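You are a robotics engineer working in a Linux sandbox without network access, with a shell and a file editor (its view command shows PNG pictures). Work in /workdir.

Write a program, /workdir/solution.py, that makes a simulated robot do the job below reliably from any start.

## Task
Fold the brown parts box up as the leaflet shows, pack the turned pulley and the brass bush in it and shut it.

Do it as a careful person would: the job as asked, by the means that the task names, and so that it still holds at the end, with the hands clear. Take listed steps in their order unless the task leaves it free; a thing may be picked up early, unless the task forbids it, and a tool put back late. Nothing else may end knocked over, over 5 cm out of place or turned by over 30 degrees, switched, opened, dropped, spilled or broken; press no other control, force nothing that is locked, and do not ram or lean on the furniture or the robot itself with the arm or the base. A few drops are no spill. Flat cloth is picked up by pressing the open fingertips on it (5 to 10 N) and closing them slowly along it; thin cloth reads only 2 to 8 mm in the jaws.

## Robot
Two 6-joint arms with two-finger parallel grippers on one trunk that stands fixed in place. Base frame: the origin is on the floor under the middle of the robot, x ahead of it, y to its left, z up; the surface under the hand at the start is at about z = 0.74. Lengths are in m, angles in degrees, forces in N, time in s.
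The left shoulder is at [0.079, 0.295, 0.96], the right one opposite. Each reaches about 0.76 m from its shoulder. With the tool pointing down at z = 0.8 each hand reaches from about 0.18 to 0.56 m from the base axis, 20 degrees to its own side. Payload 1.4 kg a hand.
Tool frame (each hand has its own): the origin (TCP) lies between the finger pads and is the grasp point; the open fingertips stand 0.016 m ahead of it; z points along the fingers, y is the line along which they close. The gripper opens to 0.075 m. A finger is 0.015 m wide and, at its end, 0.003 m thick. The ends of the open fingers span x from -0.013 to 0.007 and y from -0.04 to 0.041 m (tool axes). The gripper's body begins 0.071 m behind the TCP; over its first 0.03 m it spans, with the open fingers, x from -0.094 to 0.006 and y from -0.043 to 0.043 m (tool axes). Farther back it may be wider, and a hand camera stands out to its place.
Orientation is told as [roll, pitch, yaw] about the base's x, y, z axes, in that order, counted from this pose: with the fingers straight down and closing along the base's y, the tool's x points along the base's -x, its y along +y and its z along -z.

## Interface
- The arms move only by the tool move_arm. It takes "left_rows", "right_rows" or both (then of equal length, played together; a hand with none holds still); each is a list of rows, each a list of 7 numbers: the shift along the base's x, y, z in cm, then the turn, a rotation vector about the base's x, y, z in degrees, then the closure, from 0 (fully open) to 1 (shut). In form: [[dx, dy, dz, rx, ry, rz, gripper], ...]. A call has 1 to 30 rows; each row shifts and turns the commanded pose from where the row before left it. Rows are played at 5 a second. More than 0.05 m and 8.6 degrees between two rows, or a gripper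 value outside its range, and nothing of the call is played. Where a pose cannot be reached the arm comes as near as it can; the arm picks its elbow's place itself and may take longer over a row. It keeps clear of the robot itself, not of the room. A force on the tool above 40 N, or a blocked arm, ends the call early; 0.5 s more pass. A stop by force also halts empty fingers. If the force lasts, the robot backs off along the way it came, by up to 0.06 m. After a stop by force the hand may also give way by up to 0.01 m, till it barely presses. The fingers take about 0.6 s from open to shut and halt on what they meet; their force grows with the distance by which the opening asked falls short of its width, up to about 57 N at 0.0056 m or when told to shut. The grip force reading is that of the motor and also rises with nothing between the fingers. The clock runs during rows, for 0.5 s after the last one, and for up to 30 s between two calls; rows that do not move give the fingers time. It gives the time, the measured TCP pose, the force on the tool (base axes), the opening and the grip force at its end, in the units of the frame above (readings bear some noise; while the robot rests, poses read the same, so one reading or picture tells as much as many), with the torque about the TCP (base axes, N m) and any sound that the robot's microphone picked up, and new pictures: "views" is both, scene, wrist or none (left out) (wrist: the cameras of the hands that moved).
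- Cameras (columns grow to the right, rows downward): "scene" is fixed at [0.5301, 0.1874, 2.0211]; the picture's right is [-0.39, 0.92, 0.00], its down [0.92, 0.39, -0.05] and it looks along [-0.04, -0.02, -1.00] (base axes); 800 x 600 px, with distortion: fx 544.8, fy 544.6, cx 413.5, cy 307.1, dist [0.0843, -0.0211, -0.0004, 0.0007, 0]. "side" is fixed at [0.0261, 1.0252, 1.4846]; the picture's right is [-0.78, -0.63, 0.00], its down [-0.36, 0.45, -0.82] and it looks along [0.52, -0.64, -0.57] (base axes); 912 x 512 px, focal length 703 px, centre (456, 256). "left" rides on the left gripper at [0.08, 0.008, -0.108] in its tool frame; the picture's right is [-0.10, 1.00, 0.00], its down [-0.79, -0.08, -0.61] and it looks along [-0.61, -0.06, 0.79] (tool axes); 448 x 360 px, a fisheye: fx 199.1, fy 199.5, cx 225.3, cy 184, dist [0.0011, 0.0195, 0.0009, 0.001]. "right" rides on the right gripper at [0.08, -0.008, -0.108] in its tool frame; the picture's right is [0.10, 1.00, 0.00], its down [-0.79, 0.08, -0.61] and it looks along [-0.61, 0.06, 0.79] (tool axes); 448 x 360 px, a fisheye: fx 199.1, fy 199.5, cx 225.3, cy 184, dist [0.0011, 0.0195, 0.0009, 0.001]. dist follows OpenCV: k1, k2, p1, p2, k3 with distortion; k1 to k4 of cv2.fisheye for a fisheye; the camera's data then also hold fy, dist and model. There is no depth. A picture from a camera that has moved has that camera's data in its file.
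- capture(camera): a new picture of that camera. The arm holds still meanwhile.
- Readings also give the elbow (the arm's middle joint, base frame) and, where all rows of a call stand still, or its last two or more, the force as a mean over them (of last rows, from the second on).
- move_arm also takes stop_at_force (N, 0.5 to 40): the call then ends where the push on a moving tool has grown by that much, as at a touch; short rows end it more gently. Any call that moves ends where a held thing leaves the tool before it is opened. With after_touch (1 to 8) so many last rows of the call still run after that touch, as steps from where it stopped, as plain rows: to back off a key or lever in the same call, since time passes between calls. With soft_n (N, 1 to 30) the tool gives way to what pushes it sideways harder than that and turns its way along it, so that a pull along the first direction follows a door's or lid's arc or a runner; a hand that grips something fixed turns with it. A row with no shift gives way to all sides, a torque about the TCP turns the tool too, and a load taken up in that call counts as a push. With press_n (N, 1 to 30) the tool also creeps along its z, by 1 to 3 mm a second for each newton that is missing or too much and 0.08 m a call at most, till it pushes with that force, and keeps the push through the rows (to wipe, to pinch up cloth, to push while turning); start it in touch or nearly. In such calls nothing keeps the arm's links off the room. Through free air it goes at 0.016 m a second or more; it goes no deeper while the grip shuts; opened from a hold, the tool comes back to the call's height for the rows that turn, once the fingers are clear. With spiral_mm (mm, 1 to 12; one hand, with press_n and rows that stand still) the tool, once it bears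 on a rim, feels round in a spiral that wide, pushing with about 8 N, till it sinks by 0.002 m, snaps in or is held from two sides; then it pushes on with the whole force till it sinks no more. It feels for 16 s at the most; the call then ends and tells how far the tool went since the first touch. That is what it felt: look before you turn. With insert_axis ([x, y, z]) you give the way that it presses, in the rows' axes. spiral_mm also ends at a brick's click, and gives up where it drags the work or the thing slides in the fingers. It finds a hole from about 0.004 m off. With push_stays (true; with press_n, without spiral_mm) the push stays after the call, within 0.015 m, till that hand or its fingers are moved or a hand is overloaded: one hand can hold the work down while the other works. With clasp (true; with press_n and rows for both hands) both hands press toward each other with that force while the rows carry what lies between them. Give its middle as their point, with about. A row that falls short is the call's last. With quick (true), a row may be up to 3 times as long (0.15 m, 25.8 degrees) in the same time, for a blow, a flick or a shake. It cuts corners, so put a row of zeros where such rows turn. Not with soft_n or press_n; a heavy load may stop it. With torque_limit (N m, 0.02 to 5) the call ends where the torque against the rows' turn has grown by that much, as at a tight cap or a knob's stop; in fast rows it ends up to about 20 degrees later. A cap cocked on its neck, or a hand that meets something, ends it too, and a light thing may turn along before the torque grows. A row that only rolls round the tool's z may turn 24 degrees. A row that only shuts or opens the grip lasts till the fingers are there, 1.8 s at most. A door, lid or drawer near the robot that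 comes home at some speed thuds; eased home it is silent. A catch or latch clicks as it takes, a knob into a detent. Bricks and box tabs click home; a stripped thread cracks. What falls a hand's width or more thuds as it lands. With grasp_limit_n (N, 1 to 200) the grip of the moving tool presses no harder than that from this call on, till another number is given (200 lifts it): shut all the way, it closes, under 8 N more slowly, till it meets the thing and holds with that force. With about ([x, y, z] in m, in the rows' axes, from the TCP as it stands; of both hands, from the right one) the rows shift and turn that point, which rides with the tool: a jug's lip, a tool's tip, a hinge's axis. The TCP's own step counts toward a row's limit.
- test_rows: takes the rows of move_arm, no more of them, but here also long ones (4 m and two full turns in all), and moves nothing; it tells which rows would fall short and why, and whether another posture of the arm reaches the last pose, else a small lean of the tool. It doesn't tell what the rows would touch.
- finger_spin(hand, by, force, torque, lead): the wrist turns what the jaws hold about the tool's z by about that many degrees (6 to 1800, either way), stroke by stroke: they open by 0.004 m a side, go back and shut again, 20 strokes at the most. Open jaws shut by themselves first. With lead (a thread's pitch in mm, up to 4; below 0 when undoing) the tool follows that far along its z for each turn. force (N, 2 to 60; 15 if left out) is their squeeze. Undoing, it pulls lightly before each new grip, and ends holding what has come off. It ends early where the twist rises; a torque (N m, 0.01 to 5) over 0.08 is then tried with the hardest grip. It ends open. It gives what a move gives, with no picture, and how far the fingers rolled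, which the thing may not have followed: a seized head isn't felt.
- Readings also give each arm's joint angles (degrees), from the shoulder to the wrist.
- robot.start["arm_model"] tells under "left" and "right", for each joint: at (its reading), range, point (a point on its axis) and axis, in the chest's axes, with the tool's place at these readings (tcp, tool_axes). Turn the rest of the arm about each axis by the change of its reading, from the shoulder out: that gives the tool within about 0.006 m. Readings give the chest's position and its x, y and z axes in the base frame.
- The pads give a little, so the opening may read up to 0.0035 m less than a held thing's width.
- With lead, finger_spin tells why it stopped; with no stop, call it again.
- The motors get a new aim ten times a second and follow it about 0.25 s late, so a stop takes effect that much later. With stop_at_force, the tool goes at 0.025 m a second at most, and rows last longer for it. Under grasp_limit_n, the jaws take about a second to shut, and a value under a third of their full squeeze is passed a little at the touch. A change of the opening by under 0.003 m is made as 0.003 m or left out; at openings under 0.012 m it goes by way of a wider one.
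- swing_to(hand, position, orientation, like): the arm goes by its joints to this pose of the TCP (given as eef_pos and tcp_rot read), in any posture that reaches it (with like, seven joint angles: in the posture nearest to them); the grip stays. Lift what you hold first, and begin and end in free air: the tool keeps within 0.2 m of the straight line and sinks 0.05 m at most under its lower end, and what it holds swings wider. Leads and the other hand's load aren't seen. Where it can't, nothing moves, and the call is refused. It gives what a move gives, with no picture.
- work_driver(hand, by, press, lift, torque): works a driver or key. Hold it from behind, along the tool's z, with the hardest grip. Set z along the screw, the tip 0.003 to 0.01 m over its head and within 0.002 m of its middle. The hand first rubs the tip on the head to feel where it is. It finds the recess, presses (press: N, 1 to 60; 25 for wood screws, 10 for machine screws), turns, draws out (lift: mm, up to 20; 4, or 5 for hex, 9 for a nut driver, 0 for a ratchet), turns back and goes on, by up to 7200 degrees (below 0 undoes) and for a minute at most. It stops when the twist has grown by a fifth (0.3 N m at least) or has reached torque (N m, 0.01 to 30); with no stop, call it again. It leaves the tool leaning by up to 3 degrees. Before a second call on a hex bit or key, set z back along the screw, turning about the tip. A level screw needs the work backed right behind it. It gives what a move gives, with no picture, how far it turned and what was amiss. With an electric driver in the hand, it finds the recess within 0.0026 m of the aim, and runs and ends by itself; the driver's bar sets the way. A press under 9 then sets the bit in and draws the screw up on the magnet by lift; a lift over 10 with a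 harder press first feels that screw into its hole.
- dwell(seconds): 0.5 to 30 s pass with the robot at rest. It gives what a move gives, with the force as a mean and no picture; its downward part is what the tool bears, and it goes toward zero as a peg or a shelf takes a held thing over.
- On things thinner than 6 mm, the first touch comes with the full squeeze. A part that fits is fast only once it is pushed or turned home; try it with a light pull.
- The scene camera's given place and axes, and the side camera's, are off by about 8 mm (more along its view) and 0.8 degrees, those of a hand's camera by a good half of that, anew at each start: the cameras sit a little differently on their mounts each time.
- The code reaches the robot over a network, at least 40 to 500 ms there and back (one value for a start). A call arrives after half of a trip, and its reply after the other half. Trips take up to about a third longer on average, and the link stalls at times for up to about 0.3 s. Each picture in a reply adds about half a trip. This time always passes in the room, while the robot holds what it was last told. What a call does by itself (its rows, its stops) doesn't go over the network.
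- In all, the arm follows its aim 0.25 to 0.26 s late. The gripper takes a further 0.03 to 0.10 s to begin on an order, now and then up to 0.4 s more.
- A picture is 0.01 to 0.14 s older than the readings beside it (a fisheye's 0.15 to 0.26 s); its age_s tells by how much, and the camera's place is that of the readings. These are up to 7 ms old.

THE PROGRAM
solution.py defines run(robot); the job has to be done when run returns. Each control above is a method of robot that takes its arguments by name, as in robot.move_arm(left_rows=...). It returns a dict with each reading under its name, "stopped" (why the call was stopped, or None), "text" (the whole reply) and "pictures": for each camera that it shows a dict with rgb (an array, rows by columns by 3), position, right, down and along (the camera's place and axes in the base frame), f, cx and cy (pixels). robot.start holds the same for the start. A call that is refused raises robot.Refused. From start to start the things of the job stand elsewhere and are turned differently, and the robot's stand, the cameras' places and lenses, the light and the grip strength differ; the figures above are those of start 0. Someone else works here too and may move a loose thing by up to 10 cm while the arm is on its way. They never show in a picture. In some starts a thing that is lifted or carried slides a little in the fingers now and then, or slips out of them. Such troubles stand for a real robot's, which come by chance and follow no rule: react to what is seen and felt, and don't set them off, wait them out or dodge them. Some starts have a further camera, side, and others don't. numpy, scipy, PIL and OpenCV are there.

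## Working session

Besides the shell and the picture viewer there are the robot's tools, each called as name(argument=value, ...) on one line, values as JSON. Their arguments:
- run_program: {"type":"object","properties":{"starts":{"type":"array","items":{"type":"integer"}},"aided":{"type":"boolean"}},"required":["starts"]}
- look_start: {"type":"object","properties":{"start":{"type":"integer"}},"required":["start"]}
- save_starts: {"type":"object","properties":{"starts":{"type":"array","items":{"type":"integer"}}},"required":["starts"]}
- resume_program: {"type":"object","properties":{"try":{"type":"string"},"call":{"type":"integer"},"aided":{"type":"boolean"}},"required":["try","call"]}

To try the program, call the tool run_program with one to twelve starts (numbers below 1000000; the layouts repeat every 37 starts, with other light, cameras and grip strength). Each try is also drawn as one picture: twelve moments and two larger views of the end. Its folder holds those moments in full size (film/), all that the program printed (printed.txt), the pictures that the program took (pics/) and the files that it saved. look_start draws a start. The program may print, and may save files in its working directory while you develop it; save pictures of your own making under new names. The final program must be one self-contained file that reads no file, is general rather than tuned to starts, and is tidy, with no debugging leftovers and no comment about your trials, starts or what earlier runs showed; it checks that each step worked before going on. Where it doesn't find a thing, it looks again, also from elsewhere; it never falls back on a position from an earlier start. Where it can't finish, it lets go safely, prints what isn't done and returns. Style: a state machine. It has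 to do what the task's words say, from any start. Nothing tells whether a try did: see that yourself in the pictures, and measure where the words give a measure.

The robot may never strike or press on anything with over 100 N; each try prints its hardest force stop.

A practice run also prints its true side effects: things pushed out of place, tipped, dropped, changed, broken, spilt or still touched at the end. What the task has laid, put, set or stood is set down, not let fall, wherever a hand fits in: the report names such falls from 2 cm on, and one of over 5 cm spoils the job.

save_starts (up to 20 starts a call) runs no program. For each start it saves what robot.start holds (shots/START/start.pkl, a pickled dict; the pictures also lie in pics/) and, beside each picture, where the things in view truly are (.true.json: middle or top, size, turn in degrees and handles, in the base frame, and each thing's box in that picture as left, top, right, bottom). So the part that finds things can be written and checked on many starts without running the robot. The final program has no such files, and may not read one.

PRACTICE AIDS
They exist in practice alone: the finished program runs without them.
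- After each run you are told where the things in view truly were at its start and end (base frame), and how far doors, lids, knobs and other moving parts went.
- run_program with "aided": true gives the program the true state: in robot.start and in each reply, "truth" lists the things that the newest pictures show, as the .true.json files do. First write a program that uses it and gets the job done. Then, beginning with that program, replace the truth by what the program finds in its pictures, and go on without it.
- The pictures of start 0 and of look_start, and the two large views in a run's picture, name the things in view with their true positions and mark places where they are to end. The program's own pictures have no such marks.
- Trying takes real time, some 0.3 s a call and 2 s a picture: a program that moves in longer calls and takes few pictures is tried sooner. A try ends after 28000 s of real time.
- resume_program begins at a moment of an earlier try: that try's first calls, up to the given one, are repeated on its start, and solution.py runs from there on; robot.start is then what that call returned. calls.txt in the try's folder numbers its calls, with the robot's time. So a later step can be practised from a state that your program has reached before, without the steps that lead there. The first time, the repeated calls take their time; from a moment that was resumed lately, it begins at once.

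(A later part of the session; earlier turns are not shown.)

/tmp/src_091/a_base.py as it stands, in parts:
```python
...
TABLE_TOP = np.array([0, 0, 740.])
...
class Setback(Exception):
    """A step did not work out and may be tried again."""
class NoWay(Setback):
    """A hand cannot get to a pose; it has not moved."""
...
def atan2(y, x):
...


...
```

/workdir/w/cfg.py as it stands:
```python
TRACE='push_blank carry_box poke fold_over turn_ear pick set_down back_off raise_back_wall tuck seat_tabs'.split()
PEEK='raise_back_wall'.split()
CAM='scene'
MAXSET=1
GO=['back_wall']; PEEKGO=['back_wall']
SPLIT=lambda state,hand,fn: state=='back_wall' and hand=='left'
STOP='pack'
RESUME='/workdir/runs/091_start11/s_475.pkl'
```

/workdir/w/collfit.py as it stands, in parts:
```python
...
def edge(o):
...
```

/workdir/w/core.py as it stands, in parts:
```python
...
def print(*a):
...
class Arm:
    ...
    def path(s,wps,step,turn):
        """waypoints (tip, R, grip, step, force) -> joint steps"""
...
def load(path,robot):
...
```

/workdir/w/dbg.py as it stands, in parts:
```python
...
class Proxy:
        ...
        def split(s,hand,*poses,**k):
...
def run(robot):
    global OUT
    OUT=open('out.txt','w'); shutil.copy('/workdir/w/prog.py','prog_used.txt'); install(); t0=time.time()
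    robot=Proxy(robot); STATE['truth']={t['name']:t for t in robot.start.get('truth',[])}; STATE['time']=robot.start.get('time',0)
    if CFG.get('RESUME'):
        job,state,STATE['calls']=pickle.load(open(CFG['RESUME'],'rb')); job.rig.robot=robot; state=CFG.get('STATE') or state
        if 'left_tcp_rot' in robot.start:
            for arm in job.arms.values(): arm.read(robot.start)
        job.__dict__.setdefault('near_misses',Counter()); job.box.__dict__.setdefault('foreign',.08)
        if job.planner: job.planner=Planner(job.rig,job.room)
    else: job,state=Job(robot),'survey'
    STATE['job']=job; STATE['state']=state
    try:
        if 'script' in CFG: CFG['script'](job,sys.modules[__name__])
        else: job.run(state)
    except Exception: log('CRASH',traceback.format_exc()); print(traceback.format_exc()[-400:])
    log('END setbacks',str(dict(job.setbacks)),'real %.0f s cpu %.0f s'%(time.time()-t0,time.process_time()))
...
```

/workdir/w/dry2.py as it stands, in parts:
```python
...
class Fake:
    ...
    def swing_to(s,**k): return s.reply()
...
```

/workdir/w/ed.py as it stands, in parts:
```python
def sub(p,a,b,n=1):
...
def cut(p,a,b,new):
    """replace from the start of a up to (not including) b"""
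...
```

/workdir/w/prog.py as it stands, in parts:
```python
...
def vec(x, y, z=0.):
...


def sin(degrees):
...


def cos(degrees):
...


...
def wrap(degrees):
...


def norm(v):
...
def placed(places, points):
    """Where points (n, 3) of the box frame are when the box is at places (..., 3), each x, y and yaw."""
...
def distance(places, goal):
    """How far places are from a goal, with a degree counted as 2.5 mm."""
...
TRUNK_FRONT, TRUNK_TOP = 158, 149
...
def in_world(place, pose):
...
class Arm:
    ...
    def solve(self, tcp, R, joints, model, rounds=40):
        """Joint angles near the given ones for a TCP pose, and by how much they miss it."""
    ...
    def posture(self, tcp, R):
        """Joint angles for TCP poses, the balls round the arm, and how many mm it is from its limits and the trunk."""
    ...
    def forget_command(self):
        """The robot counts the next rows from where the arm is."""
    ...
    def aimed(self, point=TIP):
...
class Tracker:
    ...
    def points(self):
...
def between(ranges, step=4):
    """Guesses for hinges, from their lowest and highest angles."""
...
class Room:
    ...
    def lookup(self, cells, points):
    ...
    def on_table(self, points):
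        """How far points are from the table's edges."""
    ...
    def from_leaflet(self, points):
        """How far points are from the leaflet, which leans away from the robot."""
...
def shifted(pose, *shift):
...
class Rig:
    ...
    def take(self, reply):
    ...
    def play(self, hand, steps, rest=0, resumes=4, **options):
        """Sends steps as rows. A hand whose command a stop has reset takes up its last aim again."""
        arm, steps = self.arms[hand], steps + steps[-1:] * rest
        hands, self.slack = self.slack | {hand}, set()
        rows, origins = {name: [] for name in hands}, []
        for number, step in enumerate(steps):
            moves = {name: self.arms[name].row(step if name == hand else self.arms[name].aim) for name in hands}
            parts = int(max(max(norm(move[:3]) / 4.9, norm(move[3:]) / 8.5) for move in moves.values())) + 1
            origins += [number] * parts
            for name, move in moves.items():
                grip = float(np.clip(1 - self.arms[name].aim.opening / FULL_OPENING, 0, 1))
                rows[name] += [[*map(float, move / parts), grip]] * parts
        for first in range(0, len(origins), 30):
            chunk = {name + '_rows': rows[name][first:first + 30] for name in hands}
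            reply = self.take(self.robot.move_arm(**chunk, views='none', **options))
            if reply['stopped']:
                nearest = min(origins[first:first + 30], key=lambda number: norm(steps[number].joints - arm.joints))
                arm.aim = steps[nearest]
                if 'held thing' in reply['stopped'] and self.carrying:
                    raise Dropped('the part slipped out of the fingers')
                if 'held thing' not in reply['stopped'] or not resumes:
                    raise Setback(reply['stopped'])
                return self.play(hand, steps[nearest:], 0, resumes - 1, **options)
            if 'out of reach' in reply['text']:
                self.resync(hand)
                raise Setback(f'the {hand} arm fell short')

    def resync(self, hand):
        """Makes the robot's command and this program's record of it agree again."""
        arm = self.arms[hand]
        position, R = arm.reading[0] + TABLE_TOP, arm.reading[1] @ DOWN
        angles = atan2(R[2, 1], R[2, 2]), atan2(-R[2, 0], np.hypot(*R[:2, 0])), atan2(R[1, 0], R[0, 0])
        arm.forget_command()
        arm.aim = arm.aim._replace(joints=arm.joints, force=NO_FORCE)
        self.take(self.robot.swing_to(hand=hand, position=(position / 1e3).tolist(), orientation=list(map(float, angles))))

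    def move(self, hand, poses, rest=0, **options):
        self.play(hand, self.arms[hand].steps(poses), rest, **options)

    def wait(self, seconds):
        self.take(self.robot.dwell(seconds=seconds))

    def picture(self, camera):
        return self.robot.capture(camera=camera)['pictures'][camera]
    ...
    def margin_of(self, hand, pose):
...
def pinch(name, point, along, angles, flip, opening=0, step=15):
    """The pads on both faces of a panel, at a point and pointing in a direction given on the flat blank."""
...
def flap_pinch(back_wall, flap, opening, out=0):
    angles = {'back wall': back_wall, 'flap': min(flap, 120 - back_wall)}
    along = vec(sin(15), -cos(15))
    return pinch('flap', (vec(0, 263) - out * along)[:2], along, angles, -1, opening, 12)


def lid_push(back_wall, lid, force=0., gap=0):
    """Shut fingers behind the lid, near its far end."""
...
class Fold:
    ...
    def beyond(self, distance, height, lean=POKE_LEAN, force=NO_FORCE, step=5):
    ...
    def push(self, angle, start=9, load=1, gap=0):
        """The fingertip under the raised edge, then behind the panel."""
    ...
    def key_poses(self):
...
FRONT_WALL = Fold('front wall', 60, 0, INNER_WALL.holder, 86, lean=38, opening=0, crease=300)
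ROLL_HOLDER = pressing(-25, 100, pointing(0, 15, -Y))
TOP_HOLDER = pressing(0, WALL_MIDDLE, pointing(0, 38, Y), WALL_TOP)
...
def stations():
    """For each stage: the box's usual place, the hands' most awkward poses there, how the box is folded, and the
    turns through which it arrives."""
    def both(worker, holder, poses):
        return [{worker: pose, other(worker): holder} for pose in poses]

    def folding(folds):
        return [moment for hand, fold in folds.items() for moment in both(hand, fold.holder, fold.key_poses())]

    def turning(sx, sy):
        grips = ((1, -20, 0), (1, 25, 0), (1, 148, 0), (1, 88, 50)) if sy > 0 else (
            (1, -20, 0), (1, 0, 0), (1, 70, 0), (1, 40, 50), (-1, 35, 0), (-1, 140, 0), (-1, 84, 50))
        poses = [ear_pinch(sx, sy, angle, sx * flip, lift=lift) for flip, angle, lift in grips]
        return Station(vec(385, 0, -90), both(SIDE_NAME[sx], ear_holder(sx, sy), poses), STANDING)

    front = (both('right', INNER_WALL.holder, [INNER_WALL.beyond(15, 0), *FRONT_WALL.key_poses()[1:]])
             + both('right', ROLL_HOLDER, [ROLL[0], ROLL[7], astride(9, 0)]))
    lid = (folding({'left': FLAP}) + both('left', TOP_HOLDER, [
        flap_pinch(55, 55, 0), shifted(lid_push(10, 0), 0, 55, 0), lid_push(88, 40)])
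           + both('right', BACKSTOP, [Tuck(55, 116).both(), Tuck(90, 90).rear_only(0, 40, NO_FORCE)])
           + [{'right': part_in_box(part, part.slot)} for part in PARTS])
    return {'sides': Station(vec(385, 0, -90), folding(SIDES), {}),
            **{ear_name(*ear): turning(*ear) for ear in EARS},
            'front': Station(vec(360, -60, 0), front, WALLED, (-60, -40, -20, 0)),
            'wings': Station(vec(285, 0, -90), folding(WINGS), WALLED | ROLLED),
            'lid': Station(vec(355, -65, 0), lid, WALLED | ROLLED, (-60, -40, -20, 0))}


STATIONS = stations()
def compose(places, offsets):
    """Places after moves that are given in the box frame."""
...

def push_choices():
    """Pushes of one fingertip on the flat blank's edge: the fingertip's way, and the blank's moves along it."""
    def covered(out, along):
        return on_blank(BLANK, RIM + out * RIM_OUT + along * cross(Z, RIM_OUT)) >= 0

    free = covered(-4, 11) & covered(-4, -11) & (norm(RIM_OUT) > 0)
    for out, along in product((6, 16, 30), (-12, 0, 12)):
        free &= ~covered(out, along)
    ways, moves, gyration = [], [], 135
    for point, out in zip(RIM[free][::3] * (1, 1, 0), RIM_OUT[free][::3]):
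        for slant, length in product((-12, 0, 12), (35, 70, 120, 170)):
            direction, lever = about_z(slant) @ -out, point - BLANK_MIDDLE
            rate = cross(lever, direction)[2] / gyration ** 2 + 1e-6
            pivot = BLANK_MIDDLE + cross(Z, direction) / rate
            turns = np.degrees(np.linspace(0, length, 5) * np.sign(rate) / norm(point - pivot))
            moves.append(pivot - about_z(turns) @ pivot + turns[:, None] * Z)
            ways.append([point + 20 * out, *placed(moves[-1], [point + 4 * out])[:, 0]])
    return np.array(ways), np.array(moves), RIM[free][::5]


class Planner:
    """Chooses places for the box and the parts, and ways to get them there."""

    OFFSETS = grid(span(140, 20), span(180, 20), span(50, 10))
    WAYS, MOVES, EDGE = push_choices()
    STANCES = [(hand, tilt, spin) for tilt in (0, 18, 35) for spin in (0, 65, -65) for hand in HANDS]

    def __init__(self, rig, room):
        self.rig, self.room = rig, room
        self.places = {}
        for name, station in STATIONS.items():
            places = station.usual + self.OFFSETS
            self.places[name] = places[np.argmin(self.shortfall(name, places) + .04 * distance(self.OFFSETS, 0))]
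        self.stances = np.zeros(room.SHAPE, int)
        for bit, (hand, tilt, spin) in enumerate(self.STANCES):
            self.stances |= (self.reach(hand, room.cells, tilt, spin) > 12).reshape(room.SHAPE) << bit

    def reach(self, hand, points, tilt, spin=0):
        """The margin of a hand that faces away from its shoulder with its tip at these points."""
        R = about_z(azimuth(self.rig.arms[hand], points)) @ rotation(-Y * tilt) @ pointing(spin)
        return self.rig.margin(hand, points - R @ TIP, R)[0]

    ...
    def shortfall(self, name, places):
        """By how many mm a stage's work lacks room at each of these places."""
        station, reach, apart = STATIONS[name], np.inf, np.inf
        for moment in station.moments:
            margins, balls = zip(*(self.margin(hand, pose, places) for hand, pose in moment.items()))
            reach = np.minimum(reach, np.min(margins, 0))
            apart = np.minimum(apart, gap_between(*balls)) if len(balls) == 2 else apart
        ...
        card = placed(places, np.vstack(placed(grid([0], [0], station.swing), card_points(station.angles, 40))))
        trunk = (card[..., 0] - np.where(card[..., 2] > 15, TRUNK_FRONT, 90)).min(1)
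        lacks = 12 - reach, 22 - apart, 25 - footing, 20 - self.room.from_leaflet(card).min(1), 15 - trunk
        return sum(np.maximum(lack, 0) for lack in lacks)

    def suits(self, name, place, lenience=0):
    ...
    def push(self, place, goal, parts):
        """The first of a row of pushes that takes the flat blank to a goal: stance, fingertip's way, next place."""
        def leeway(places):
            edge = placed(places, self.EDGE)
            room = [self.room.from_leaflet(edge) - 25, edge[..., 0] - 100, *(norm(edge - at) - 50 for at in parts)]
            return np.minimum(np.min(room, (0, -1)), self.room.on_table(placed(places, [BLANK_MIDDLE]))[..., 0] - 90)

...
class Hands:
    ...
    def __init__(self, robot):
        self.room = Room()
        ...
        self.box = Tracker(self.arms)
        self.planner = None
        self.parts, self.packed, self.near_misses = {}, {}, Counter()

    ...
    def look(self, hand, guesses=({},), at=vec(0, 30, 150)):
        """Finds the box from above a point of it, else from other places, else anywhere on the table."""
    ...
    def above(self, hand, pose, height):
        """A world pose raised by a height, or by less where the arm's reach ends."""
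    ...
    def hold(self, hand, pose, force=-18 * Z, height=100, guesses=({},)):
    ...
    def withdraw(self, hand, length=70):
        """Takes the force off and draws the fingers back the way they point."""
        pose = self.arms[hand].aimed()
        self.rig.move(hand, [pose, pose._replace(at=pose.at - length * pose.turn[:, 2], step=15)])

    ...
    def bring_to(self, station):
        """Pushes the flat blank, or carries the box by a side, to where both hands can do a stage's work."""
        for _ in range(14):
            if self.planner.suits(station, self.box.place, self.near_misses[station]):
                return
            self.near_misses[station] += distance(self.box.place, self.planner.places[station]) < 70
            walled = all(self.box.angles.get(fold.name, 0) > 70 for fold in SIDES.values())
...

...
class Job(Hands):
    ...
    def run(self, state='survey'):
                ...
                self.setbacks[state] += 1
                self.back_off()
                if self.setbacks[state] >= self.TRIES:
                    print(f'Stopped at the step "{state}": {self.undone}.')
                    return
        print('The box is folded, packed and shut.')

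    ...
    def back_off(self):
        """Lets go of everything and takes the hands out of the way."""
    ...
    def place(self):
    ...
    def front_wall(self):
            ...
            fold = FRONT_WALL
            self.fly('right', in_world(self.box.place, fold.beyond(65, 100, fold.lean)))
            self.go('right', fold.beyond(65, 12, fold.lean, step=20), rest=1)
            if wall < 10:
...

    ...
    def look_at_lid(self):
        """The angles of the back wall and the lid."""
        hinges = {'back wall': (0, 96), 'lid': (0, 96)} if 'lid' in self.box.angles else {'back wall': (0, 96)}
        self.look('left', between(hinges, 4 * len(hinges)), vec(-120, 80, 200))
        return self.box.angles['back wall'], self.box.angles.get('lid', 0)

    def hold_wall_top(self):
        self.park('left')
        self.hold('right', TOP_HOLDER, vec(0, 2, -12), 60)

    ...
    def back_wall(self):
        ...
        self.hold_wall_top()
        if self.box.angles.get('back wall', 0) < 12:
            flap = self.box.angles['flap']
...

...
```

View /tmp/v.png

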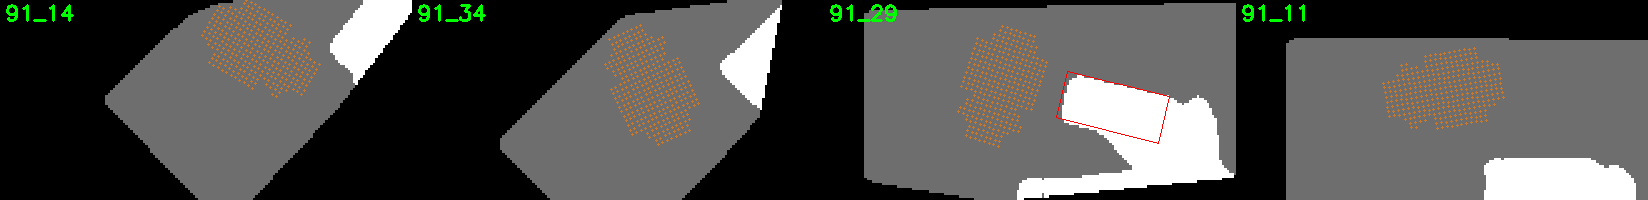

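View /workdir/runs/091_start14/film.png

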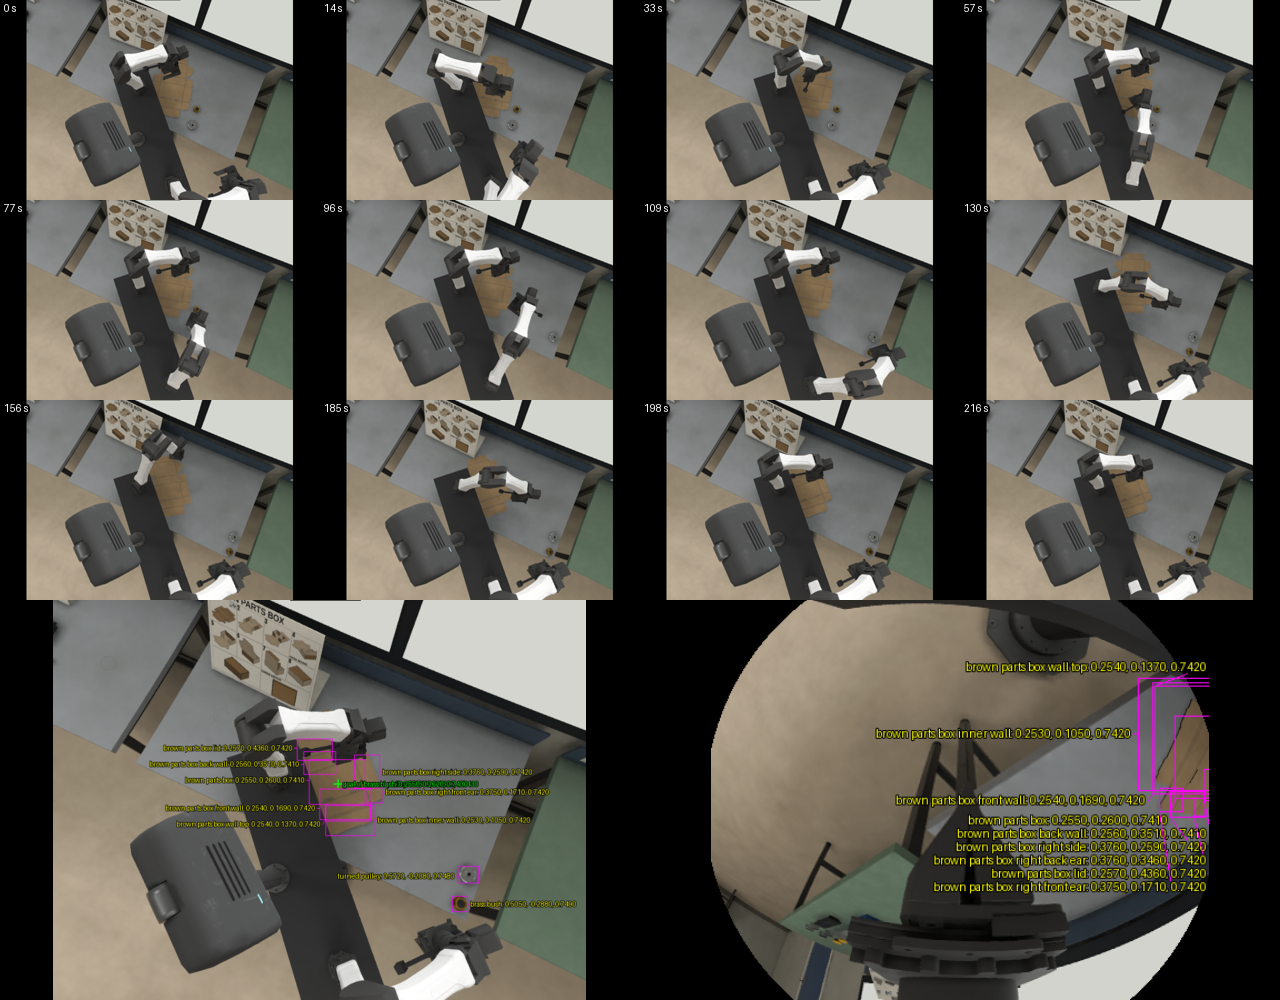

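```bash
cd /workdir; awk '$1>=59 && $1<=97' runs/091_start14/out.txt | cut -c1-130; sed -n 1,400p src/a_base.py | sed -n 60,210p
```

```text
  59  114.5  TRUE set_down    p[572.0 -208.0 8.0] b[505.0 -288.0 9.0]
  59  114.5 ===== place
  62  118.2 locate v21 l OK  m199 c0.01 s0.00 [270.9 245.3 -30.7] mv [-0.1 -0.1 -0.1] err [-4.1 -1.7 -0.2]
  62  118.2 push_blank [385.0 0.0 -90.0]
  65  122.7  locate v22 l OK L m102 c0.01 s0.00 [270.8 244.0 -30.6] mv [-0.0 -1.3 0.1] err [-4.2 -3.0 -0.0]
  69  132.4  locate v23 l OK  m207 c0.01 s0.00 [284.9 266.0 -22.8] mv [-11.3 3.0 -5.3] err [-4.1 -2.0 -0.1]
  69  132.4 push_blank [385.0 0.0 -90.0]
  72  136.8  locate v24 l OK L m109 c0.00 s0.00 [284.1 266.8 -22.9] mv [-0.9 0.8 -0.2] err [-4.9 -1.2 -0.2]
  76  146.7  locate v25 l OK  m190 c0.02 s0.00 [259.9 259.1 -14.4] mv [-6.0 0.4 -4.5] err [-4.1 -0.9 -0.1]
  76  146.7 push_blank [385.0 0.0 -90.0]
  79  151.4  locate v26 l OK L m133 c0.01 s0.00 [259.3 259.8 -14.5] mv [-0.5 0.7 -0.1] err [-4.7 -0.2 -0.2]
  83  160.8  locate v27 l OK  m181 c0.02 s0.00 [254.3 251.2 -9.3] mv [1.0 -4.2 -1.2] err [-4.7 -1.8 -0.2]
  83  160.8 push_blank [385.0 0.0 -90.0]
  86  165.6  locate v28 l OK L m141 c0.00 s0.00 [253.8 252.5 -9.5] mv [-0.5 1.4 -0.2] err [-5.2 -0.5 -0.4]
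  90  175.0  locate v29 l OK  m161 c0.02 s0.00 [247.8 247.1 -4.4] mv [-0.4 0.2 -1.3] err [-5.2 -1.9 -0.1]
  90  175.0 push_blank [385.0 0.0 -90.0]
  93  179.0  locate v30 l OK L m93 c0.01 s0.00 [248.8 247.3 -4.5] mv [1.0 0.2 -0.1] err [-4.2 -1.7 -0.3]
  97  188.1  locate v31 l OK  m169 c0.01 s0.00 [250.0 257.8 -0.7] mv [-6.0 -2.4 -2.9] err [-5.0 -2.2 -0.0]
  97  188.1 push_blank [385.0 0.0 -90.0]
  97  188.1 SETBACK there is no way to push the blank @ enter:1678 place:1757 bring_to:1460 push_blank:1423 push:1282
    return np.sum(a * b, -1)


def cross(a, b):
    return a[..., [1, 2, 0]] * b[..., [2, 0, 1]] - a[..., [2, 0, 1]] * b[..., [1, 2, 0]]


def rotation(turn):
    """The matrix of a rotation vector."""
    return cv2.Rodrigues(np.radians(turn))[0]


def turn_of(R):
    """The rotation vector of a matrix."""
    w = vec(R[2, 1] - R[1, 2], R[0, 2] - R[2, 0], R[1, 0] - R[0, 1]) / 2
    size = norm(w)
    if size < 1e-3:
        return np.degrees(w if np.trace(R) > 0 else cv2.Rodrigues(R)[0].ravel())
    return w / size * atan2(size, (np.trace(R) - 1) / 2)


def about_z(yaw):
    c, s = cos(yaw), sin(yaw)
    return np.stack([c, -s, 0 * c, s, c, 0 * c, 0 * c, 0 * c, 0 * c + 1], -1).reshape(np.shape(yaw) + (3, 3))


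def nearest_rotation(M):
    u, _, v = np.linalg.svd(np.array(M, float))
    return u @ v


def placed(places, points):
    """Where points (n, 3) of the box frame are when the box is at places (..., 3), each x, y and yaw."""
    places = np.asarray(places)
    return points @ about_z(places[..., 2]).swapaxes(-1, -2) + (places * (1, 1, 0))[..., None, :]


def distance(places, goal):
    """How far places are from a goal, with a degree counted as 2.5 mm."""
    offset = places - goal
    return np.hypot(norm(offset[..., :2]), 2.5 * wrap(offset[..., 2]))


def way_between(start, end, count):
    return start + np.linspace(0, 1, count)[:, None] * vec(*(end - start)[:2], wrap(end[2] - start[2]))


def grid(*axes):
    return np.stack(np.meshgrid(*axes, indexing='ij'), -1).reshape(-1, len(axes)).astype(float)


def span(half, step):
    return np.arange(-half, half + step / 2, step)


def sweep(start, end, step):
    """Even values from start to end that lie no more than a step apart."""
    return np.linspace(start, end, int(abs(end - start) / step) + 2)


def other(hand):
    return HANDS[hand == 'left']


# ---------------------------------------------------------------- the box

CARD = 3.
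Panel = namedtuple('Panel', 'parent hinge out outline')


def die_cut():
    """The panels of the flat blank: parent, middle of the hinge, direction away from it and outline."""
    def whole(half):
        return half + [(-x, y) for x, y in half[::-1]]

    panels = {
        'bottom': (None, (0, 0), (0, 1), whole([(91.5, -61.5), (91.5, 61.5)])),
        'front wall': ('bottom', (0, -61.5), (0, -1), whole([(93, -61.5), (93, -119.6)])),
        'wall top': ('front wall', (0, -119.6), (0, -1), whole([(89, -119.6), (89, -126.4)])),
        'inner wall': ('wall top', (0, -126.4), (0, -1), whole([
            (88.7, -126.4), (86, -183.6), (68, -183.6), (66, -187), (35, -187), (33, -183.6)])),
        'back wall': ('bottom', (0, 61.5), (0, 1), whole([(93, 61.5), (93, 119.6)])),
        'lid': ('back wall', (0, 119.6), (0, 1), whole([(87, 119.6), (87, 232.5)])),
        'flap': ('lid', (0, 232.5), (0, 1), whole([(82, 232.5), (70.5, 282.5)]))}
    ear = np.array([(94.7, 58.3), (147.7, 58.3), (147.7, 99.5), (137.6, 118.5), (94.7, 118.5)])
    side = np.array([(91.5, -58.3), (149.7, -58.3), (149.7, 58.3), (91.5, 58.3)])
    wing = np.array([(87, 125.2), (97.4, 128.1), (108.8, 135.7), (121, 151.3), (131.1, 169.4), (136.8, 183.5),
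                     (136.8, 207), (87, 226.2)])
    for name, sx in zip(HANDS, (-1, 1)):
        panels[name + ' side'] = 'bottom', (91.5 * sx, 0), (sx, 0), side * (sx, 1)
        panels[name + ' wing'] = 'lid', (87 * sx, 191), (sx, 0), wing * (sx, 1)
        for end, sy in ('front', -1), ('back', 1):
            panels[f'{name} {end} ear'] = name + ' side', (121 * sx, 58.3 * sy), (0, sy), ear * (sx, sy)
    return {name: Panel(parent, vec(*hinge, CARD / 2), vec(*out), np.array(outline, float))
            for name, (parent, hinge, out, outline) in panels.items()}


PANELS = die_cut()
NAMES = list(PANELS)
BLANK_CORNER = np.array([-200, -240])
BLANK_MIDDLE = vec(0, 45)


def draw_blank():
    """A map of the flat blank with 1 mm cells that holds each panel's number, or -1."""
    cells = np.full((580, 400), -1, np.int32)
    for number, panel in enumerate(PANELS.values()):
        cv2.fillPoly(cells, [np.rint(panel.outline - BLANK_CORNER).astype(np.int32)], number)
    return cells


BLANK = draw_blank()
BLANK_DEPTH = ndimage.distance_transform_edt(ndimage.binary_closing(BLANK >= 0, iterations=2))


def on_blank(cells, points):
    """What a map of the flat blank holds at these points."""
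    column, row = np.moveaxis(np.rint(points[..., :2] - BLANK_CORNER).astype(int), -1, 0)
    return cells[np.clip(row, 0, len(cells) - 1), np.clip(column, 0, cells.shape[1] - 1)]


def panel_frame(name, angles):
    """The rotation and shift that take a panel from the flat blank to its folded place."""
    R, shift = np.eye(3), np.zeros(3)
    while name != 'bottom':
        panel = PANELS[name]
        if angles.get(name):
            fold = rotation(cross(panel.out, Z) * angles[name])
            R, shift = fold @ R, fold @ (shift - panel.hinge) + panel.hinge
        name = panel.parent
    return R, shift


def folded(name, points, angles):
    """Where points of a panel, given on the flat blank, are with the hinges at these angles."""
    R, shift = panel_frame(name, angles)
    return np.asarray(points, float) @ R.T + shift


def card_points(angles, step=20):
    """Points spread over the whole card."""
    flat = grid(np.linspace(-146, 146, 300 // step + 1), np.linspace(-182, 280, 470 // step + 1), [CARD / 2])
    owner = on_blank(BLANK, flat)
    return np.vstack([folded(name, flat[owner == number], angles) for number, name in enumerate(NAMES)])


def springs_back_to(held):
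    """The angle at which a crease stays after it was held at a larger one."""
    return max(0., .65 * (held - 11.4))
```

```bash
cd /workdir; cat > w/t31.py <<'E'
import sys,pickle; sys.path.insert(0,'/workdir/w')
from prog import *
np.set_printoptions(precision=1,suppress=True,linewidth=170)
ims=[]
for f in sys.argv[1:]:
    job,state,calls=pickle.load(open(f,'rb')); P=Planner(job.rig,job.room); r=job.room; place=job.box.place
    S=7; im=np.zeros(r.SHAPE+(3,),np.uint8); im[r.inside>0]=90; im[(P.stances>0)&(r.inside>15)]=(90,150,90); im[r.apart<1]=255; im=cv2.resize(im,None,fx=S,fy=S,interpolation=0)
    px=lambda p:(int((p[1]+755)*S/10),int((p[0]-95)*S/10))
    for p in job.box.points(): cv2.circle(im,px(p),2,(40,120,200),-1)
    for p in placed(P.places['sides'],P.EDGE): cv2.circle(im,px(p),1,(255,255,0),-1)
    tips=placed(place,P.WAYS.reshape(-1,3)).reshape(P.WAYS.shape); st=np.bitwise_and.reduce(r.lookup(P.stances,tips),-1); good=(st>0)&(r.on_table(tips).min(-1)>15)
    after=compose(place[None],P.MOVES[:,4]); edge=placed(after,P.EDGE); lee=np.minimum(r.from_leaflet(edge)-25,edge[...,0]-100).min(-1)
    e0=placed(place,P.EDGE); l0=np.minimum(r.from_leaflet(e0)-25,e0[...,0]-100).min(); print(place,'leeway',l0,len(good),good.sum(),(good&(lee>=min(0,l0-3))).sum())
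    for t,g,l in zip(tips,good,lee):
        if g: cv2.line(im,px(t[0]),px(t[-1]),(0,255,0) if l>=min(0,l0-3) else (0,0,255),1)
    ims.append(im[:,int(50*S):])
cv2.imwrite('/tmp/v.png',np.hstack(ims))
E
python3 w/t31.py runs/091_start14/s_62.pkl runs/091_start14/s_97.pkl
```

```text
[270.9 245.3 -30.7] leeway -7.44319338008998 840 345 42
[250.  257.8  -0.7] leeway -0.20935667079544373 840 268 0
```

View /tmp/v.png

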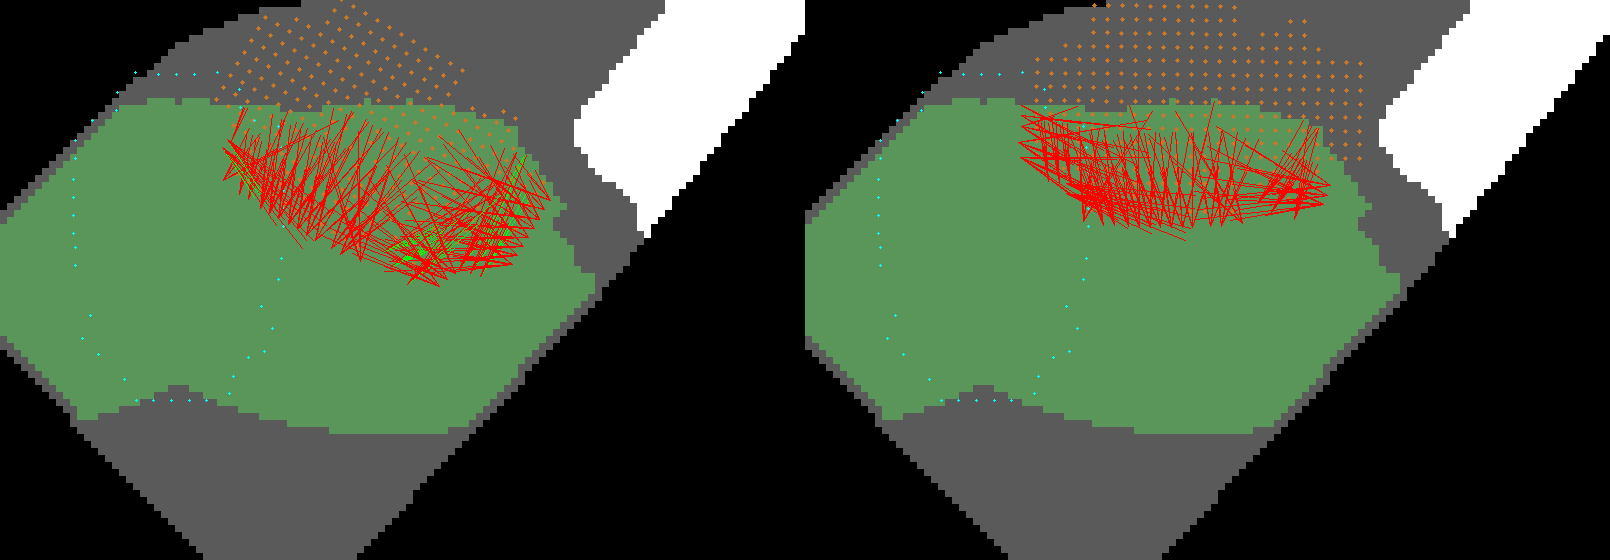

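```bash
cd /workdir; ls shots/14/pics shots/34/pics shots/0/pics | tr '\n' ' '; python3 - <<'E'
import cv2,glob,numpy as np
ims=[]
for s in 14,34,0,9,24,13,30,35:
    f=glob.glob(f'/workdir/shots/{s}/pics/*side.png')
    if f: ims.append(cv2.putText(cv2.resize(cv2.imread(f[0]),None,fx=.8,fy=.8),str(s),(5,30),0,1,(0,255,0),2))
print(len(ims)); ims=(ims*2)[:4]
cv2.imwrite('/tmp/v.png',np.vstack([np.hstack(ims[:2]),np.hstack(ims[2:])]))
E
```

```text
shots/0/pics: 000_left.json 000_left.png 000_left.true.json 000_right.json 000_right.png 000_right.true.json 000_scene.json 000_scene.png 000_scene.true.json 000_side.json 000_side.png 000_side.true.json  shots/14/pics: 000_left.json 000_left.png 000_left.true.json 000_right.json 000_right.png 000_right.true.json 000_scene.json 000_scene.png 000_scene.true.json 000_side.json 000_side.png 000_side.true.json  shots/34/pics: 000_left.json 000_left.png 000_left.true.json 000_right.json 000_right.png 000_right.true.json 000_scene.json 000_scene.png 000_scene.true.json 000_side.json 000_side.png 000_side.true.json 8
```

View /tmp/v.png

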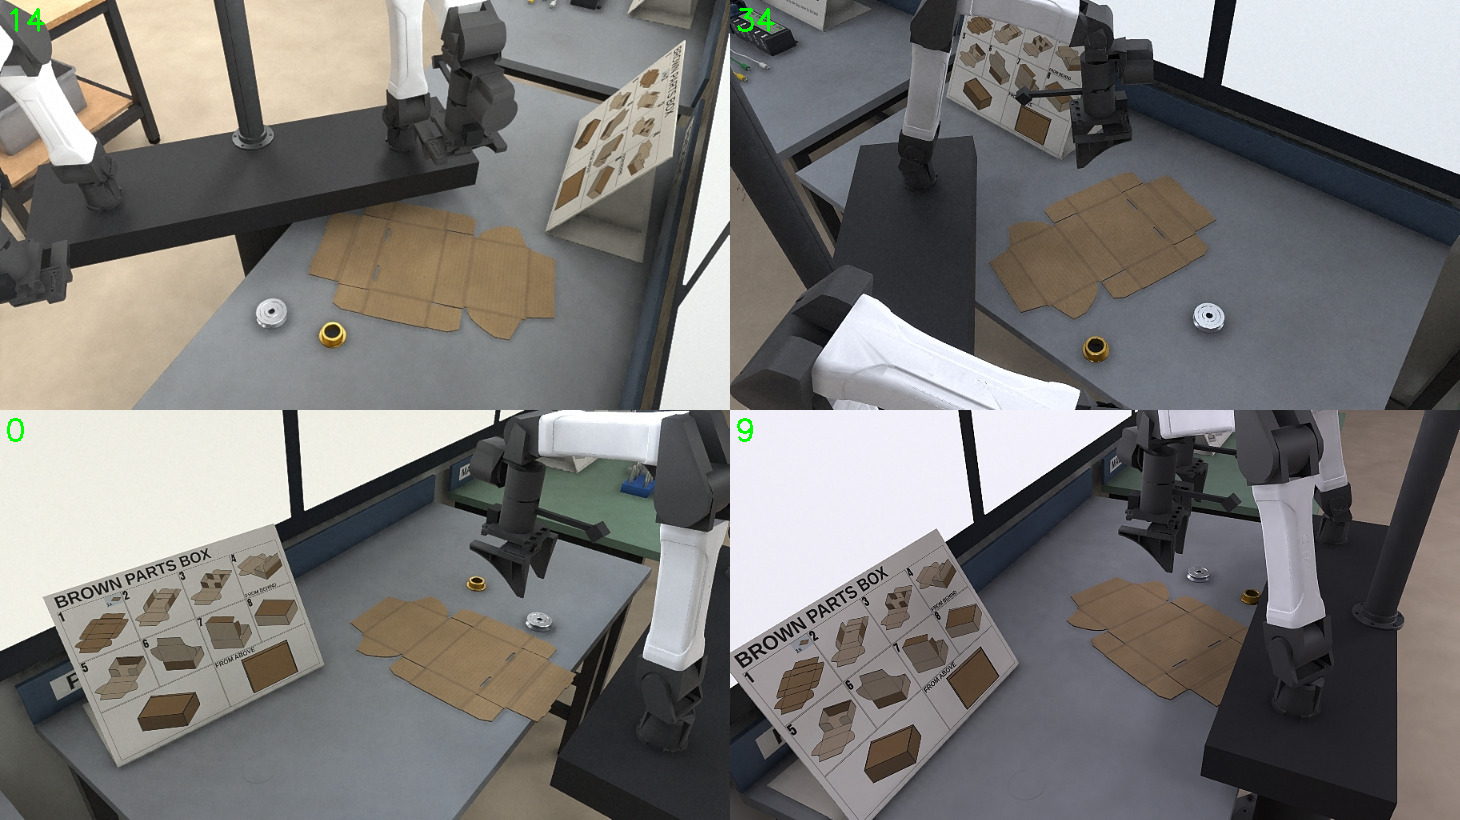

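```bash
cd /workdir; cat w/ed.py | head -30; cat > /tmp/e1.py <<'E'
import sys; sys.path.insert(0,'/workdir/w')
from ed import *
sub('g',"placed(moves[-1], [point + 4 * out])","placed(moves[-1], [point + out])")
sub('g',"for tilt in (0, 18, 35) for spin","for tilt in (0, 18, 35, -22) for spin")
sub('g',"room = [self.room.from_leaflet(edge) - 25, edge[..., 0] - 100, *(norm(edge - at) - 50 for at in parts)]",
 "room = [self.room.from_leaflet(edge) - 25, from_column(edge) - 10, *(norm(edge - at) - 50 for at in parts)]")
sub('g',"trunk = (card[..., 0] - np.where(card[..., 2] > 15, TRUNK_FRONT, 90)).min(1)","trunk = np.where(card[..., 2] > 15, card[..., 0] - TRUNK_FRONT, from_column(card)).min(1)")
sub('g','''def push_choices():''','''def from_column(points):
    """How far points are from the column that carries the trunk."""
    return np.maximum(points[..., 0] - 90, abs(points[..., 1]) - 130)


def push_choices():''')
E
python3 /tmp/e1.py; ./build; cat > w/t32.py <<'E'
"""push planning from real checkpoints with an imperfect push model"""
import sys,pickle,glob,os,time; sys.path.insert(0,'/workdir/w')
from prog import *
np.set_printoptions(precision=0,suppress=True,linewidth=170)
for a in sys.argv[1:]:
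    r_,s=a.split('_'); D='runs/%03d_start%s'%(int(r_),s)
    c=[l.split()[0] for l in open(D+'/out.txt') if '===== place' in l][0]
    job,state,calls=pickle.load(open(D+'/s_%s.pkl'%c,'rb')); t=time.time(); P=Planner(job.rig,job.room)
    for gain in (1,1),(.85,.75):
        place=job.box.place; out=[]
        for k in range(14):
            if P.suits('sides',place,2): break
            try: st,way,after=P.push(place,P.places['sides'],list(job.parts.values()))
            except Setback as e: out.append('STUCK'); break
            d=after-place; d[2]=wrap(d[2]); place=place+d*(gain[0],gain[0],gain[1]); out.append('%s%d/%d'%(st[0][0],*st[1:])+str(place))
        print(a,job.box.place,len(out),*out,'%.0fs'%(time.time()-t))
E
python3 w/t32.py 91_14 91_34 91_29 91_11 91_24 91_32 87_2 89_31 | tr -d . | sed 's/  */ /g'
```

```text
def sub(p,a,b,n=1):
    import glob
    p=glob.glob('/workdir/src/'+p+'_*.py')[0] if len(p)==1 else p
    s=open(p).read(); assert s.count(a)>=1,('MISSING',p,a[:60]); assert n==0 or s.count(a)==n,('COUNT',s.count(a),a[:60]); open(p,'w').write(s.replace(a,b))
def cut(p,a,b,new):
    """replace from the start of a up to (not including) b"""
    import glob
    p=glob.glob('/workdir/src/'+p+'_*.py')[0] if len(p)==1 else p
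    s=open(p).read(); assert s.count(a)==1,('COUNT',s.count(a),a[:60]); i=s.index(a); j=s.index(b,i+1) if b else len(s); open(p,'w').write(s[:i]+new+s[j:])
91_14 [271 245 -31] 4 l0/0[259 224 -35] l-22/0[297 218 -60] l0/65[360 136 -70] l0/0[385 3 -89] 7s
91_14 [271 245 -31] 4 l0/0[261 227 -34] l-22/-65[305 217 -60] l0/65[378 92 -60] l18/0[377 38 -82] 8s
91_34 [480 216 115] 5 l0/0[452 166 151] r0/0[487 137 185] r18/65[506 144 216] l18/0[435 77 249] l-22/0[421 12 280] 7s
91_34 [480 216 115] 7 l0/0[456 173 142] r0/0[482 144 167] l18/0[410 127 191] r0/65[454 119 218] l18/0[383 49 242] r18/0[402 69 260] l-22/0[404 24 276] 11s
91_29 [ 393 -34 -108] 1 l18/0[ 368 -54 -104] 6s
91_29 [ 393 -34 -108] 1 l18/0[ 372 -51 -105] 7s
91_11 [ 449 124 -171] 2 l0/0[ 442 50 -138] l0/0[ 383 -19 -106] 6s
91_11 [ 449 124 -171] 3 l0/0[ 443 61 -146] l0/65[ 381 -11 -123] r35/0[386 9 -99] 7s
91_24 [ 290 191 -104] 1 l-22/-65[371 44 -94] 5s
91_24 [ 290 191 -104] 2 l-22/-65[359 66 -96] l0/65[392 17 -93] 6s
91_32 [ 349 82 -154] 2 r0/0[ 400 55 -118] l-22/0[385 -0 -95] 6s
91_32 [ 349 82 -154] 4 r0/0[ 392 59 -127] l0/65[ 376 -33 -105] r0/0[391 -0 -97] r35/0[387 5 -92] 7s
87_2 [342 255 22] 4 l-22/0[371 141 -1] l0/0[348 53 -27] l0/0[381 21 -59] l35/0[386 -0 -91] 7s
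87_2 [342 255 22] 5 l-22/0[366 158 5] l0/65[323 88 -17] l-22/0[358 48 -40] l0/0[380 16 -64] l35/0[384 0 -81] 10s
89_31 [428 138 76] 5 l18/0[392 47 43] l0/0[407 -59 15] l-22/0[429 -19 -20] r18/0[342 26 -53] l0/65[388 -2 -88] 10s
89_31 [428 138 76] 7 l18/0[397 60 51] l0/0[417 -20 29] l-22/0[435 23 3] r35/0[358 30 -22] l0/0[393 46 -48] l18/0[390 22 -64] l35/0[387 2 -81] 16s
```

```bash
cd /workdir; cat > w/t33.py <<'E'
import sys,pickle,glob,os,time; sys.path.insert(0,'/workdir/w')
from prog import *
np.set_printoptions(precision=0,suppress=True,linewidth=170)
job,state,calls=pickle.load(open('runs/091_start29/s_469.pkl','rb')); arm=job.arms['left']
def fp(back_wall, flap, opening, out=0,x=0,a=15):
    angles = {'back wall': back_wall, 'flap': min(flap, 120 - back_wall)}
    along = vec(sin(a), -cos(a))
    return pinch('flap', (vec(x, 263) - out * along)[:2], along, angles, -1, opening, 12)
for place in vec(355,-65,0),vec(334,-65,10),vec(335,-85,0),vec(380,-20,20):
  for x,a in (0,15),(25,15),(0,0),(25,0),(25,-10),(40,0):
    L=[]
    for args in (0,50,30,50),(0,50,30,25),(0,50,30,0),(10,50,0,0),(26,50,0,0),(26,50,0,50),(43,50,0,0),(55,50,0,0),(60,50,0,0):
        p=in_world(place,fp(*args,x=x,a=a)); L.append(float(arm.posture(p.at-p.turn@p.point,p.turn)[2]))
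    print(place,x,a,np.array(L))
E
python3 w/t33.py | tr -d .; python3 - <<'E'
import sys; sys.path.insert(0,'/workdir/w')
import pickle
from prog import *
job,state,calls=pickle.load(open('/workdir/runs/091_start29/s_469.pkl','rb')); print(job.arms['left'].low,job.arms['left'].high)
E
```

```text
[355 -65   0] 0 15 [ 42  48  55  55  76 105 104  50  23]
[355 -65   0] 25 15 [ 67  73  80  80  96 119 101  46  19]
[355 -65   0] 0 0 [ 87  86  86  89 113  81  54  -0 -29]
[355 -65   0] 25 0 [112 111 111 113 105  74  46 -11 -46]
[355 -65   0] 25 -10 [ 74  91 109  98  64  31   8 -60 -96]
[355 -65   0] 40 0 [121 126 126 128 100  69  41 -20 -67]
[334 -65  10] 0 15 [-20 -29 -20 -14  45  91  92  39  11]
[334 -65  10] 25 15 [-13  -4   5   9  52  93  99  39  10]
[334 -65  10] 0 0 [ 10   5   8  22  81  98  64   7 -20]
[334 -65  10] 25 0 [ 30  30  32  43  93  96  61   2 -28]
[334 -65  10] 25 -10 [ 63  57  55  69  98  64  34 -24 -56]
[334 -65  10] 40 0 [ 44  44  47  56 102  93  58  -2 -33]
[335 -85   0] 0 15 [ 22  28  35  35  62  97 101  44  17]
[335 -85   0] 25 15 [ 47  53  60  60  80 108  99  41  13]
[335 -85   0] 0 0 [ 68  66  66  70 105  86  55  -2 -32]
[335 -85   0] 25 0 [ 92  91  91  94 112  81  49 -12 -47]
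[335 -85   0] 25 -10 [ 91 109 116 112  73  41  13 -54 -97]
[335 -85   0] 40 0 [107 106 106 109 107  77  44 -19 -65]
[380 -20  20] 0 15 [-20 -33 -22 -14  47  86  97  37  10]
[380 -20  20] 25 15 [-20 -10   2   9  57  94  98  38  10]
[380 -20  20] 0 0 [  4  -4   1  21  84 100  66   9 -19]
[380 -20  20] 25 0 [ 19  19  25  40  96  98  63   4 -25]
[380 -20  20] 25 -10 [ 49  44  45  64 103  68  38 -19 -50]
[380 -20  20] 40 0 [ 31  33  39  53 105  96  60   1 -29]
[-148.  -88.    2.  -88.    2. -118.] [173. 118. 175.  88. 178. 118.]
```

```bash
cd /workdir; cat > /tmp/e1.py <<'E'
import sys; sys.path.insert(0,'/workdir/w')
from ed import *
sub('f','''    along = vec(sin(15), -cos(15))
    return pinch('flap', (vec(0, 263) - out * along)[:2]''','''    along = vec(sin(8), -cos(8))
    return pinch('flap', (vec(22, 263) - out * along)[:2]''')
sub('g','''[INNER_WALL.beyond(15, 0), *FRONT_WALL.key_poses()[1:]])''','''[INNER_WALL.beyond(15, 0), FRONT_START, *FRONT_WALL.key_poses()[1:]])''')
sub('g','''        flap_pinch(55, 55, 0), shifted(lid_push(10, 0), 0, 55, 0), lid_push(88, 40)])''',
'''        flap_pinch(0, 50, 30, 25), flap_pinch(50, 50, 0), shifted(lid_push(10, 0), 0, 55, 0), lid_push(88, 40)])''')
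sub('f','''ROLL_HOLDER =''','''FRONT_START = FRONT_WALL.beyond(65, 12, FRONT_WALL.lean, step=20)
ROLL_HOLDER =''')
sub('j','''            self.fly('right', in_world(self.box.place, fold.beyond(65, 100, fold.lean)))
            self.go('right', fold.beyond(65, 12, fold.lean, step=20), rest=1)''','''            self.fly('right', self.above('right', in_world(self.box.place, FRONT_START), 88))
            self.go('right', FRONT_START, rest=1)''')
sub('j','''        hinges = {'back wall': (0, 96), 'lid': (0, 96)} if 'lid' in self.box.angles else {'back wall': (0, 96)}
        self.look('left', between(hinges, 4 * len(hinges)), vec(-120, 80, 200))
        return self.box.angles['back wall'], self.box.angles.get('lid', 0)''','''        self.look('left', between({'back wall': (0, 96), 'lid': (0, 96)}, 8), vec(-120, 80, 200))
        return self.box.angles['back wall'], self.box.angles['lid']''')
sub('j','''        self.hold('right', TOP_HOLDER, vec(0, 2, -12), 60)''','''        self.hold('right', TOP_HOLDER, vec(0, 6, -22), 60)''')
sub('j',"if self.box.angles.get('back wall', 0) < 12:","if self.box.angles.get('back wall', 0) + self.box.angles.get('lid', 0) < 12:")
cut('e','    def resync(self, hand):','    def move(self','''    def resync(self, hand):
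        """Makes the robot's command and this program's record of it agree again, if need be a little farther out."""
        arm = self.arms[hand]
        for shift in (0, 0, 0), (15, 0, 5), (30, 0, 20), (0, 0, 40):
            position, R = arm.reading[0] + shift, arm.reading[1]
            S = R @ DOWN
            angles = atan2(S[2, 1], S[2, 2]), atan2(-S[2, 0], np.hypot(*S[:2, 0])), atan2(S[1, 0], S[0, 0])
            arm.command, arm.heading_on = (position, R), np.zeros(6)
            arm.aim = arm.aim._replace(joints=arm.solve(position, R, arm.joints, arm.chain)[0], force=NO_FORCE)
            with suppress(self.robot.Refused):
                return self.take(self.robot.swing_to(hand=hand, position=((position + TABLE_TOP) / 1e3).tolist(),
                                                     orientation=list(map(float, angles))))
        arm.aim = arm.aim._replace(joints=arm.joints)
        arm.forget_command()

''')
sub('h','''        """Takes the force off and draws the fingers back the way they point."""
        pose = self.arms[hand].aimed()
        self.rig.move(hand, [pose, pose._replace(at=pose.at - length * pose.turn[:, 2], step=15)])''',
'''        """Takes the force off and draws the fingers back the way they point, or up if there is no room for that."""
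        pose = self.arms[hand].aimed()
        ends = (pose._replace(at=pose.at + length * way, step=15) for way in (-pose.turn[:, 2], Z))
        self.rig.move(hand, [pose, max(ends, key=lambda end: min(self.rig.margin_of(hand, end), -8))])''')
sub('e','''                raise Setback(f'the {hand} arm fell short')''','''                raise NoWay(f'the {hand} arm fell short')''')
E
python3 /tmp/e1.py; sed -n 1,40p src/a_base.py; grep -n "NoWay" src/*.py
```

```text
"""Fold the brown parts box, pack the pulley and the bush in it and shut it.

Lengths are in mm, angles in degrees and forces in N. "World" is the robot's base frame with z counted from the
table top. The box frame lies in the middle of the box's bottom: X across it, Y toward the lid, Z up.
"""
from collections import Counter, namedtuple
from contextlib import suppress
from copy import copy
from itertools import product

import cv2
import numpy as np
from scipy import ndimage
from scipy.spatial import cKDTree

HANDS = ('left', 'right')
TABLE_TOP = np.array([0, 0, 740.])
X, Y, Z = np.eye(3)


class Setback(Exception):
    """A step did not work out and may be tried again."""


class NoWay(Setback):
    """A hand cannot get to a pose; it has not moved."""


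class Dropped(Setback):
    """A part left the fingers."""


# ---------------------------------------------------------------- geometry

def vec(x, y, z=0.):
    return np.array([x, y, z], float)


def sin(degrees):
    return np.sin(np.radians(degrees))
src/a_base.py:25:class NoWay(Setback):
src/b_arm.py:155:            raise NoWay(f'the {self.hand} hand cannot reach {np.rint(pose.at)}')
src/e_rig.py:67:                raise NoWay(f'the {hand} arm fell short')
src/e_rig.py:135:            raise NoWay(f'the {hand} hand finds no free way')
src/h_hands.py:50:        raise NoWay(f'the {hand} hand has no room to look')
src/j_job.py:84:                with suppress(NoWay):
```

```bash
cd /workdir; cat > /tmp/e1.py <<'E'
import sys; sys.path.insert(0,'/workdir/w')
from ed import *
sub('a','''"""A hand cannot get to a pose; it has not moved."""''','''"""A hand cannot get to a pose."""''')
sub('g','''        self.places = {}
        for name, station in STATIONS.items():
            places = station.usual + self.OFFSETS
            self.places[name] = places[np.argmin(self.shortfall(name, places) + .04 * distance(self.OFFSETS, 0))]
''','''        self.shunned = {name: [] for name in STATIONS}
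        self.places = {name: self.best_place(name) for name in STATIONS}
''')
sub('g','''    def reach(self, hand, points''','''    def best_place(self, name):
        places = STATIONS[name].usual + self.OFFSETS
        return places[np.argmin(self.shortfall(name, places) + .04 * distance(self.OFFSETS, 0))]

    def shun(self, name, place):
        """Gives up a place at which a hand has lacked room."""
        self.shunned[name].append(place)
        self.places[name] = self.best_place(name)

    def reach(self, hand, points''')
sub('g','''        lacks = 12 - reach, 22 - apart, 25 - footing, 20 - self.room.from_leaflet(card).min(1), 15 - trunk
''','''        lacks = (12 - reach, 22 - apart, 25 - footing, 20 - self.room.from_leaflet(card).min(1), 15 - trunk,
                 *(45 - distance(places, place) for place in self.shunned[name]))
''')
sub('h','''        self.planner = None
''','''        self.planner = self.station = None
''')
sub('h','''        for _ in range(14):
            if self.planner.suits(station, self.box.place, self.near_misses[station]):
                return
''','''        self.station = None
        for _ in range(14):
            if self.planner.suits(station, self.box.place, self.near_misses[station]):
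                self.station = station
                return
''')
sub('j','''                self.back_off()
''','''                self.back_off()
                if isinstance(setback, NoWay) and self.station and self.setbacks[state] > 1:
                    self.planner.shun(self.station, self.box.place)
''')
sub('w/dbg.py',"job.__dict__.setdefault('near_misses',Counter());","job.__dict__.setdefault('near_misses',Counter()); job.__dict__.setdefault('station',None);")
E
python3 /tmp/e1.py; ./build; python3 w/dry2.py 0 14 29 34
```

```text
29 [ 380.  -40. -109.] 2 4 t1261  shut the right hand cannot reach [ 435. -235.  148.] @1703 shut:1981 go:1356 move:896 steps:399 joints_for:365
```

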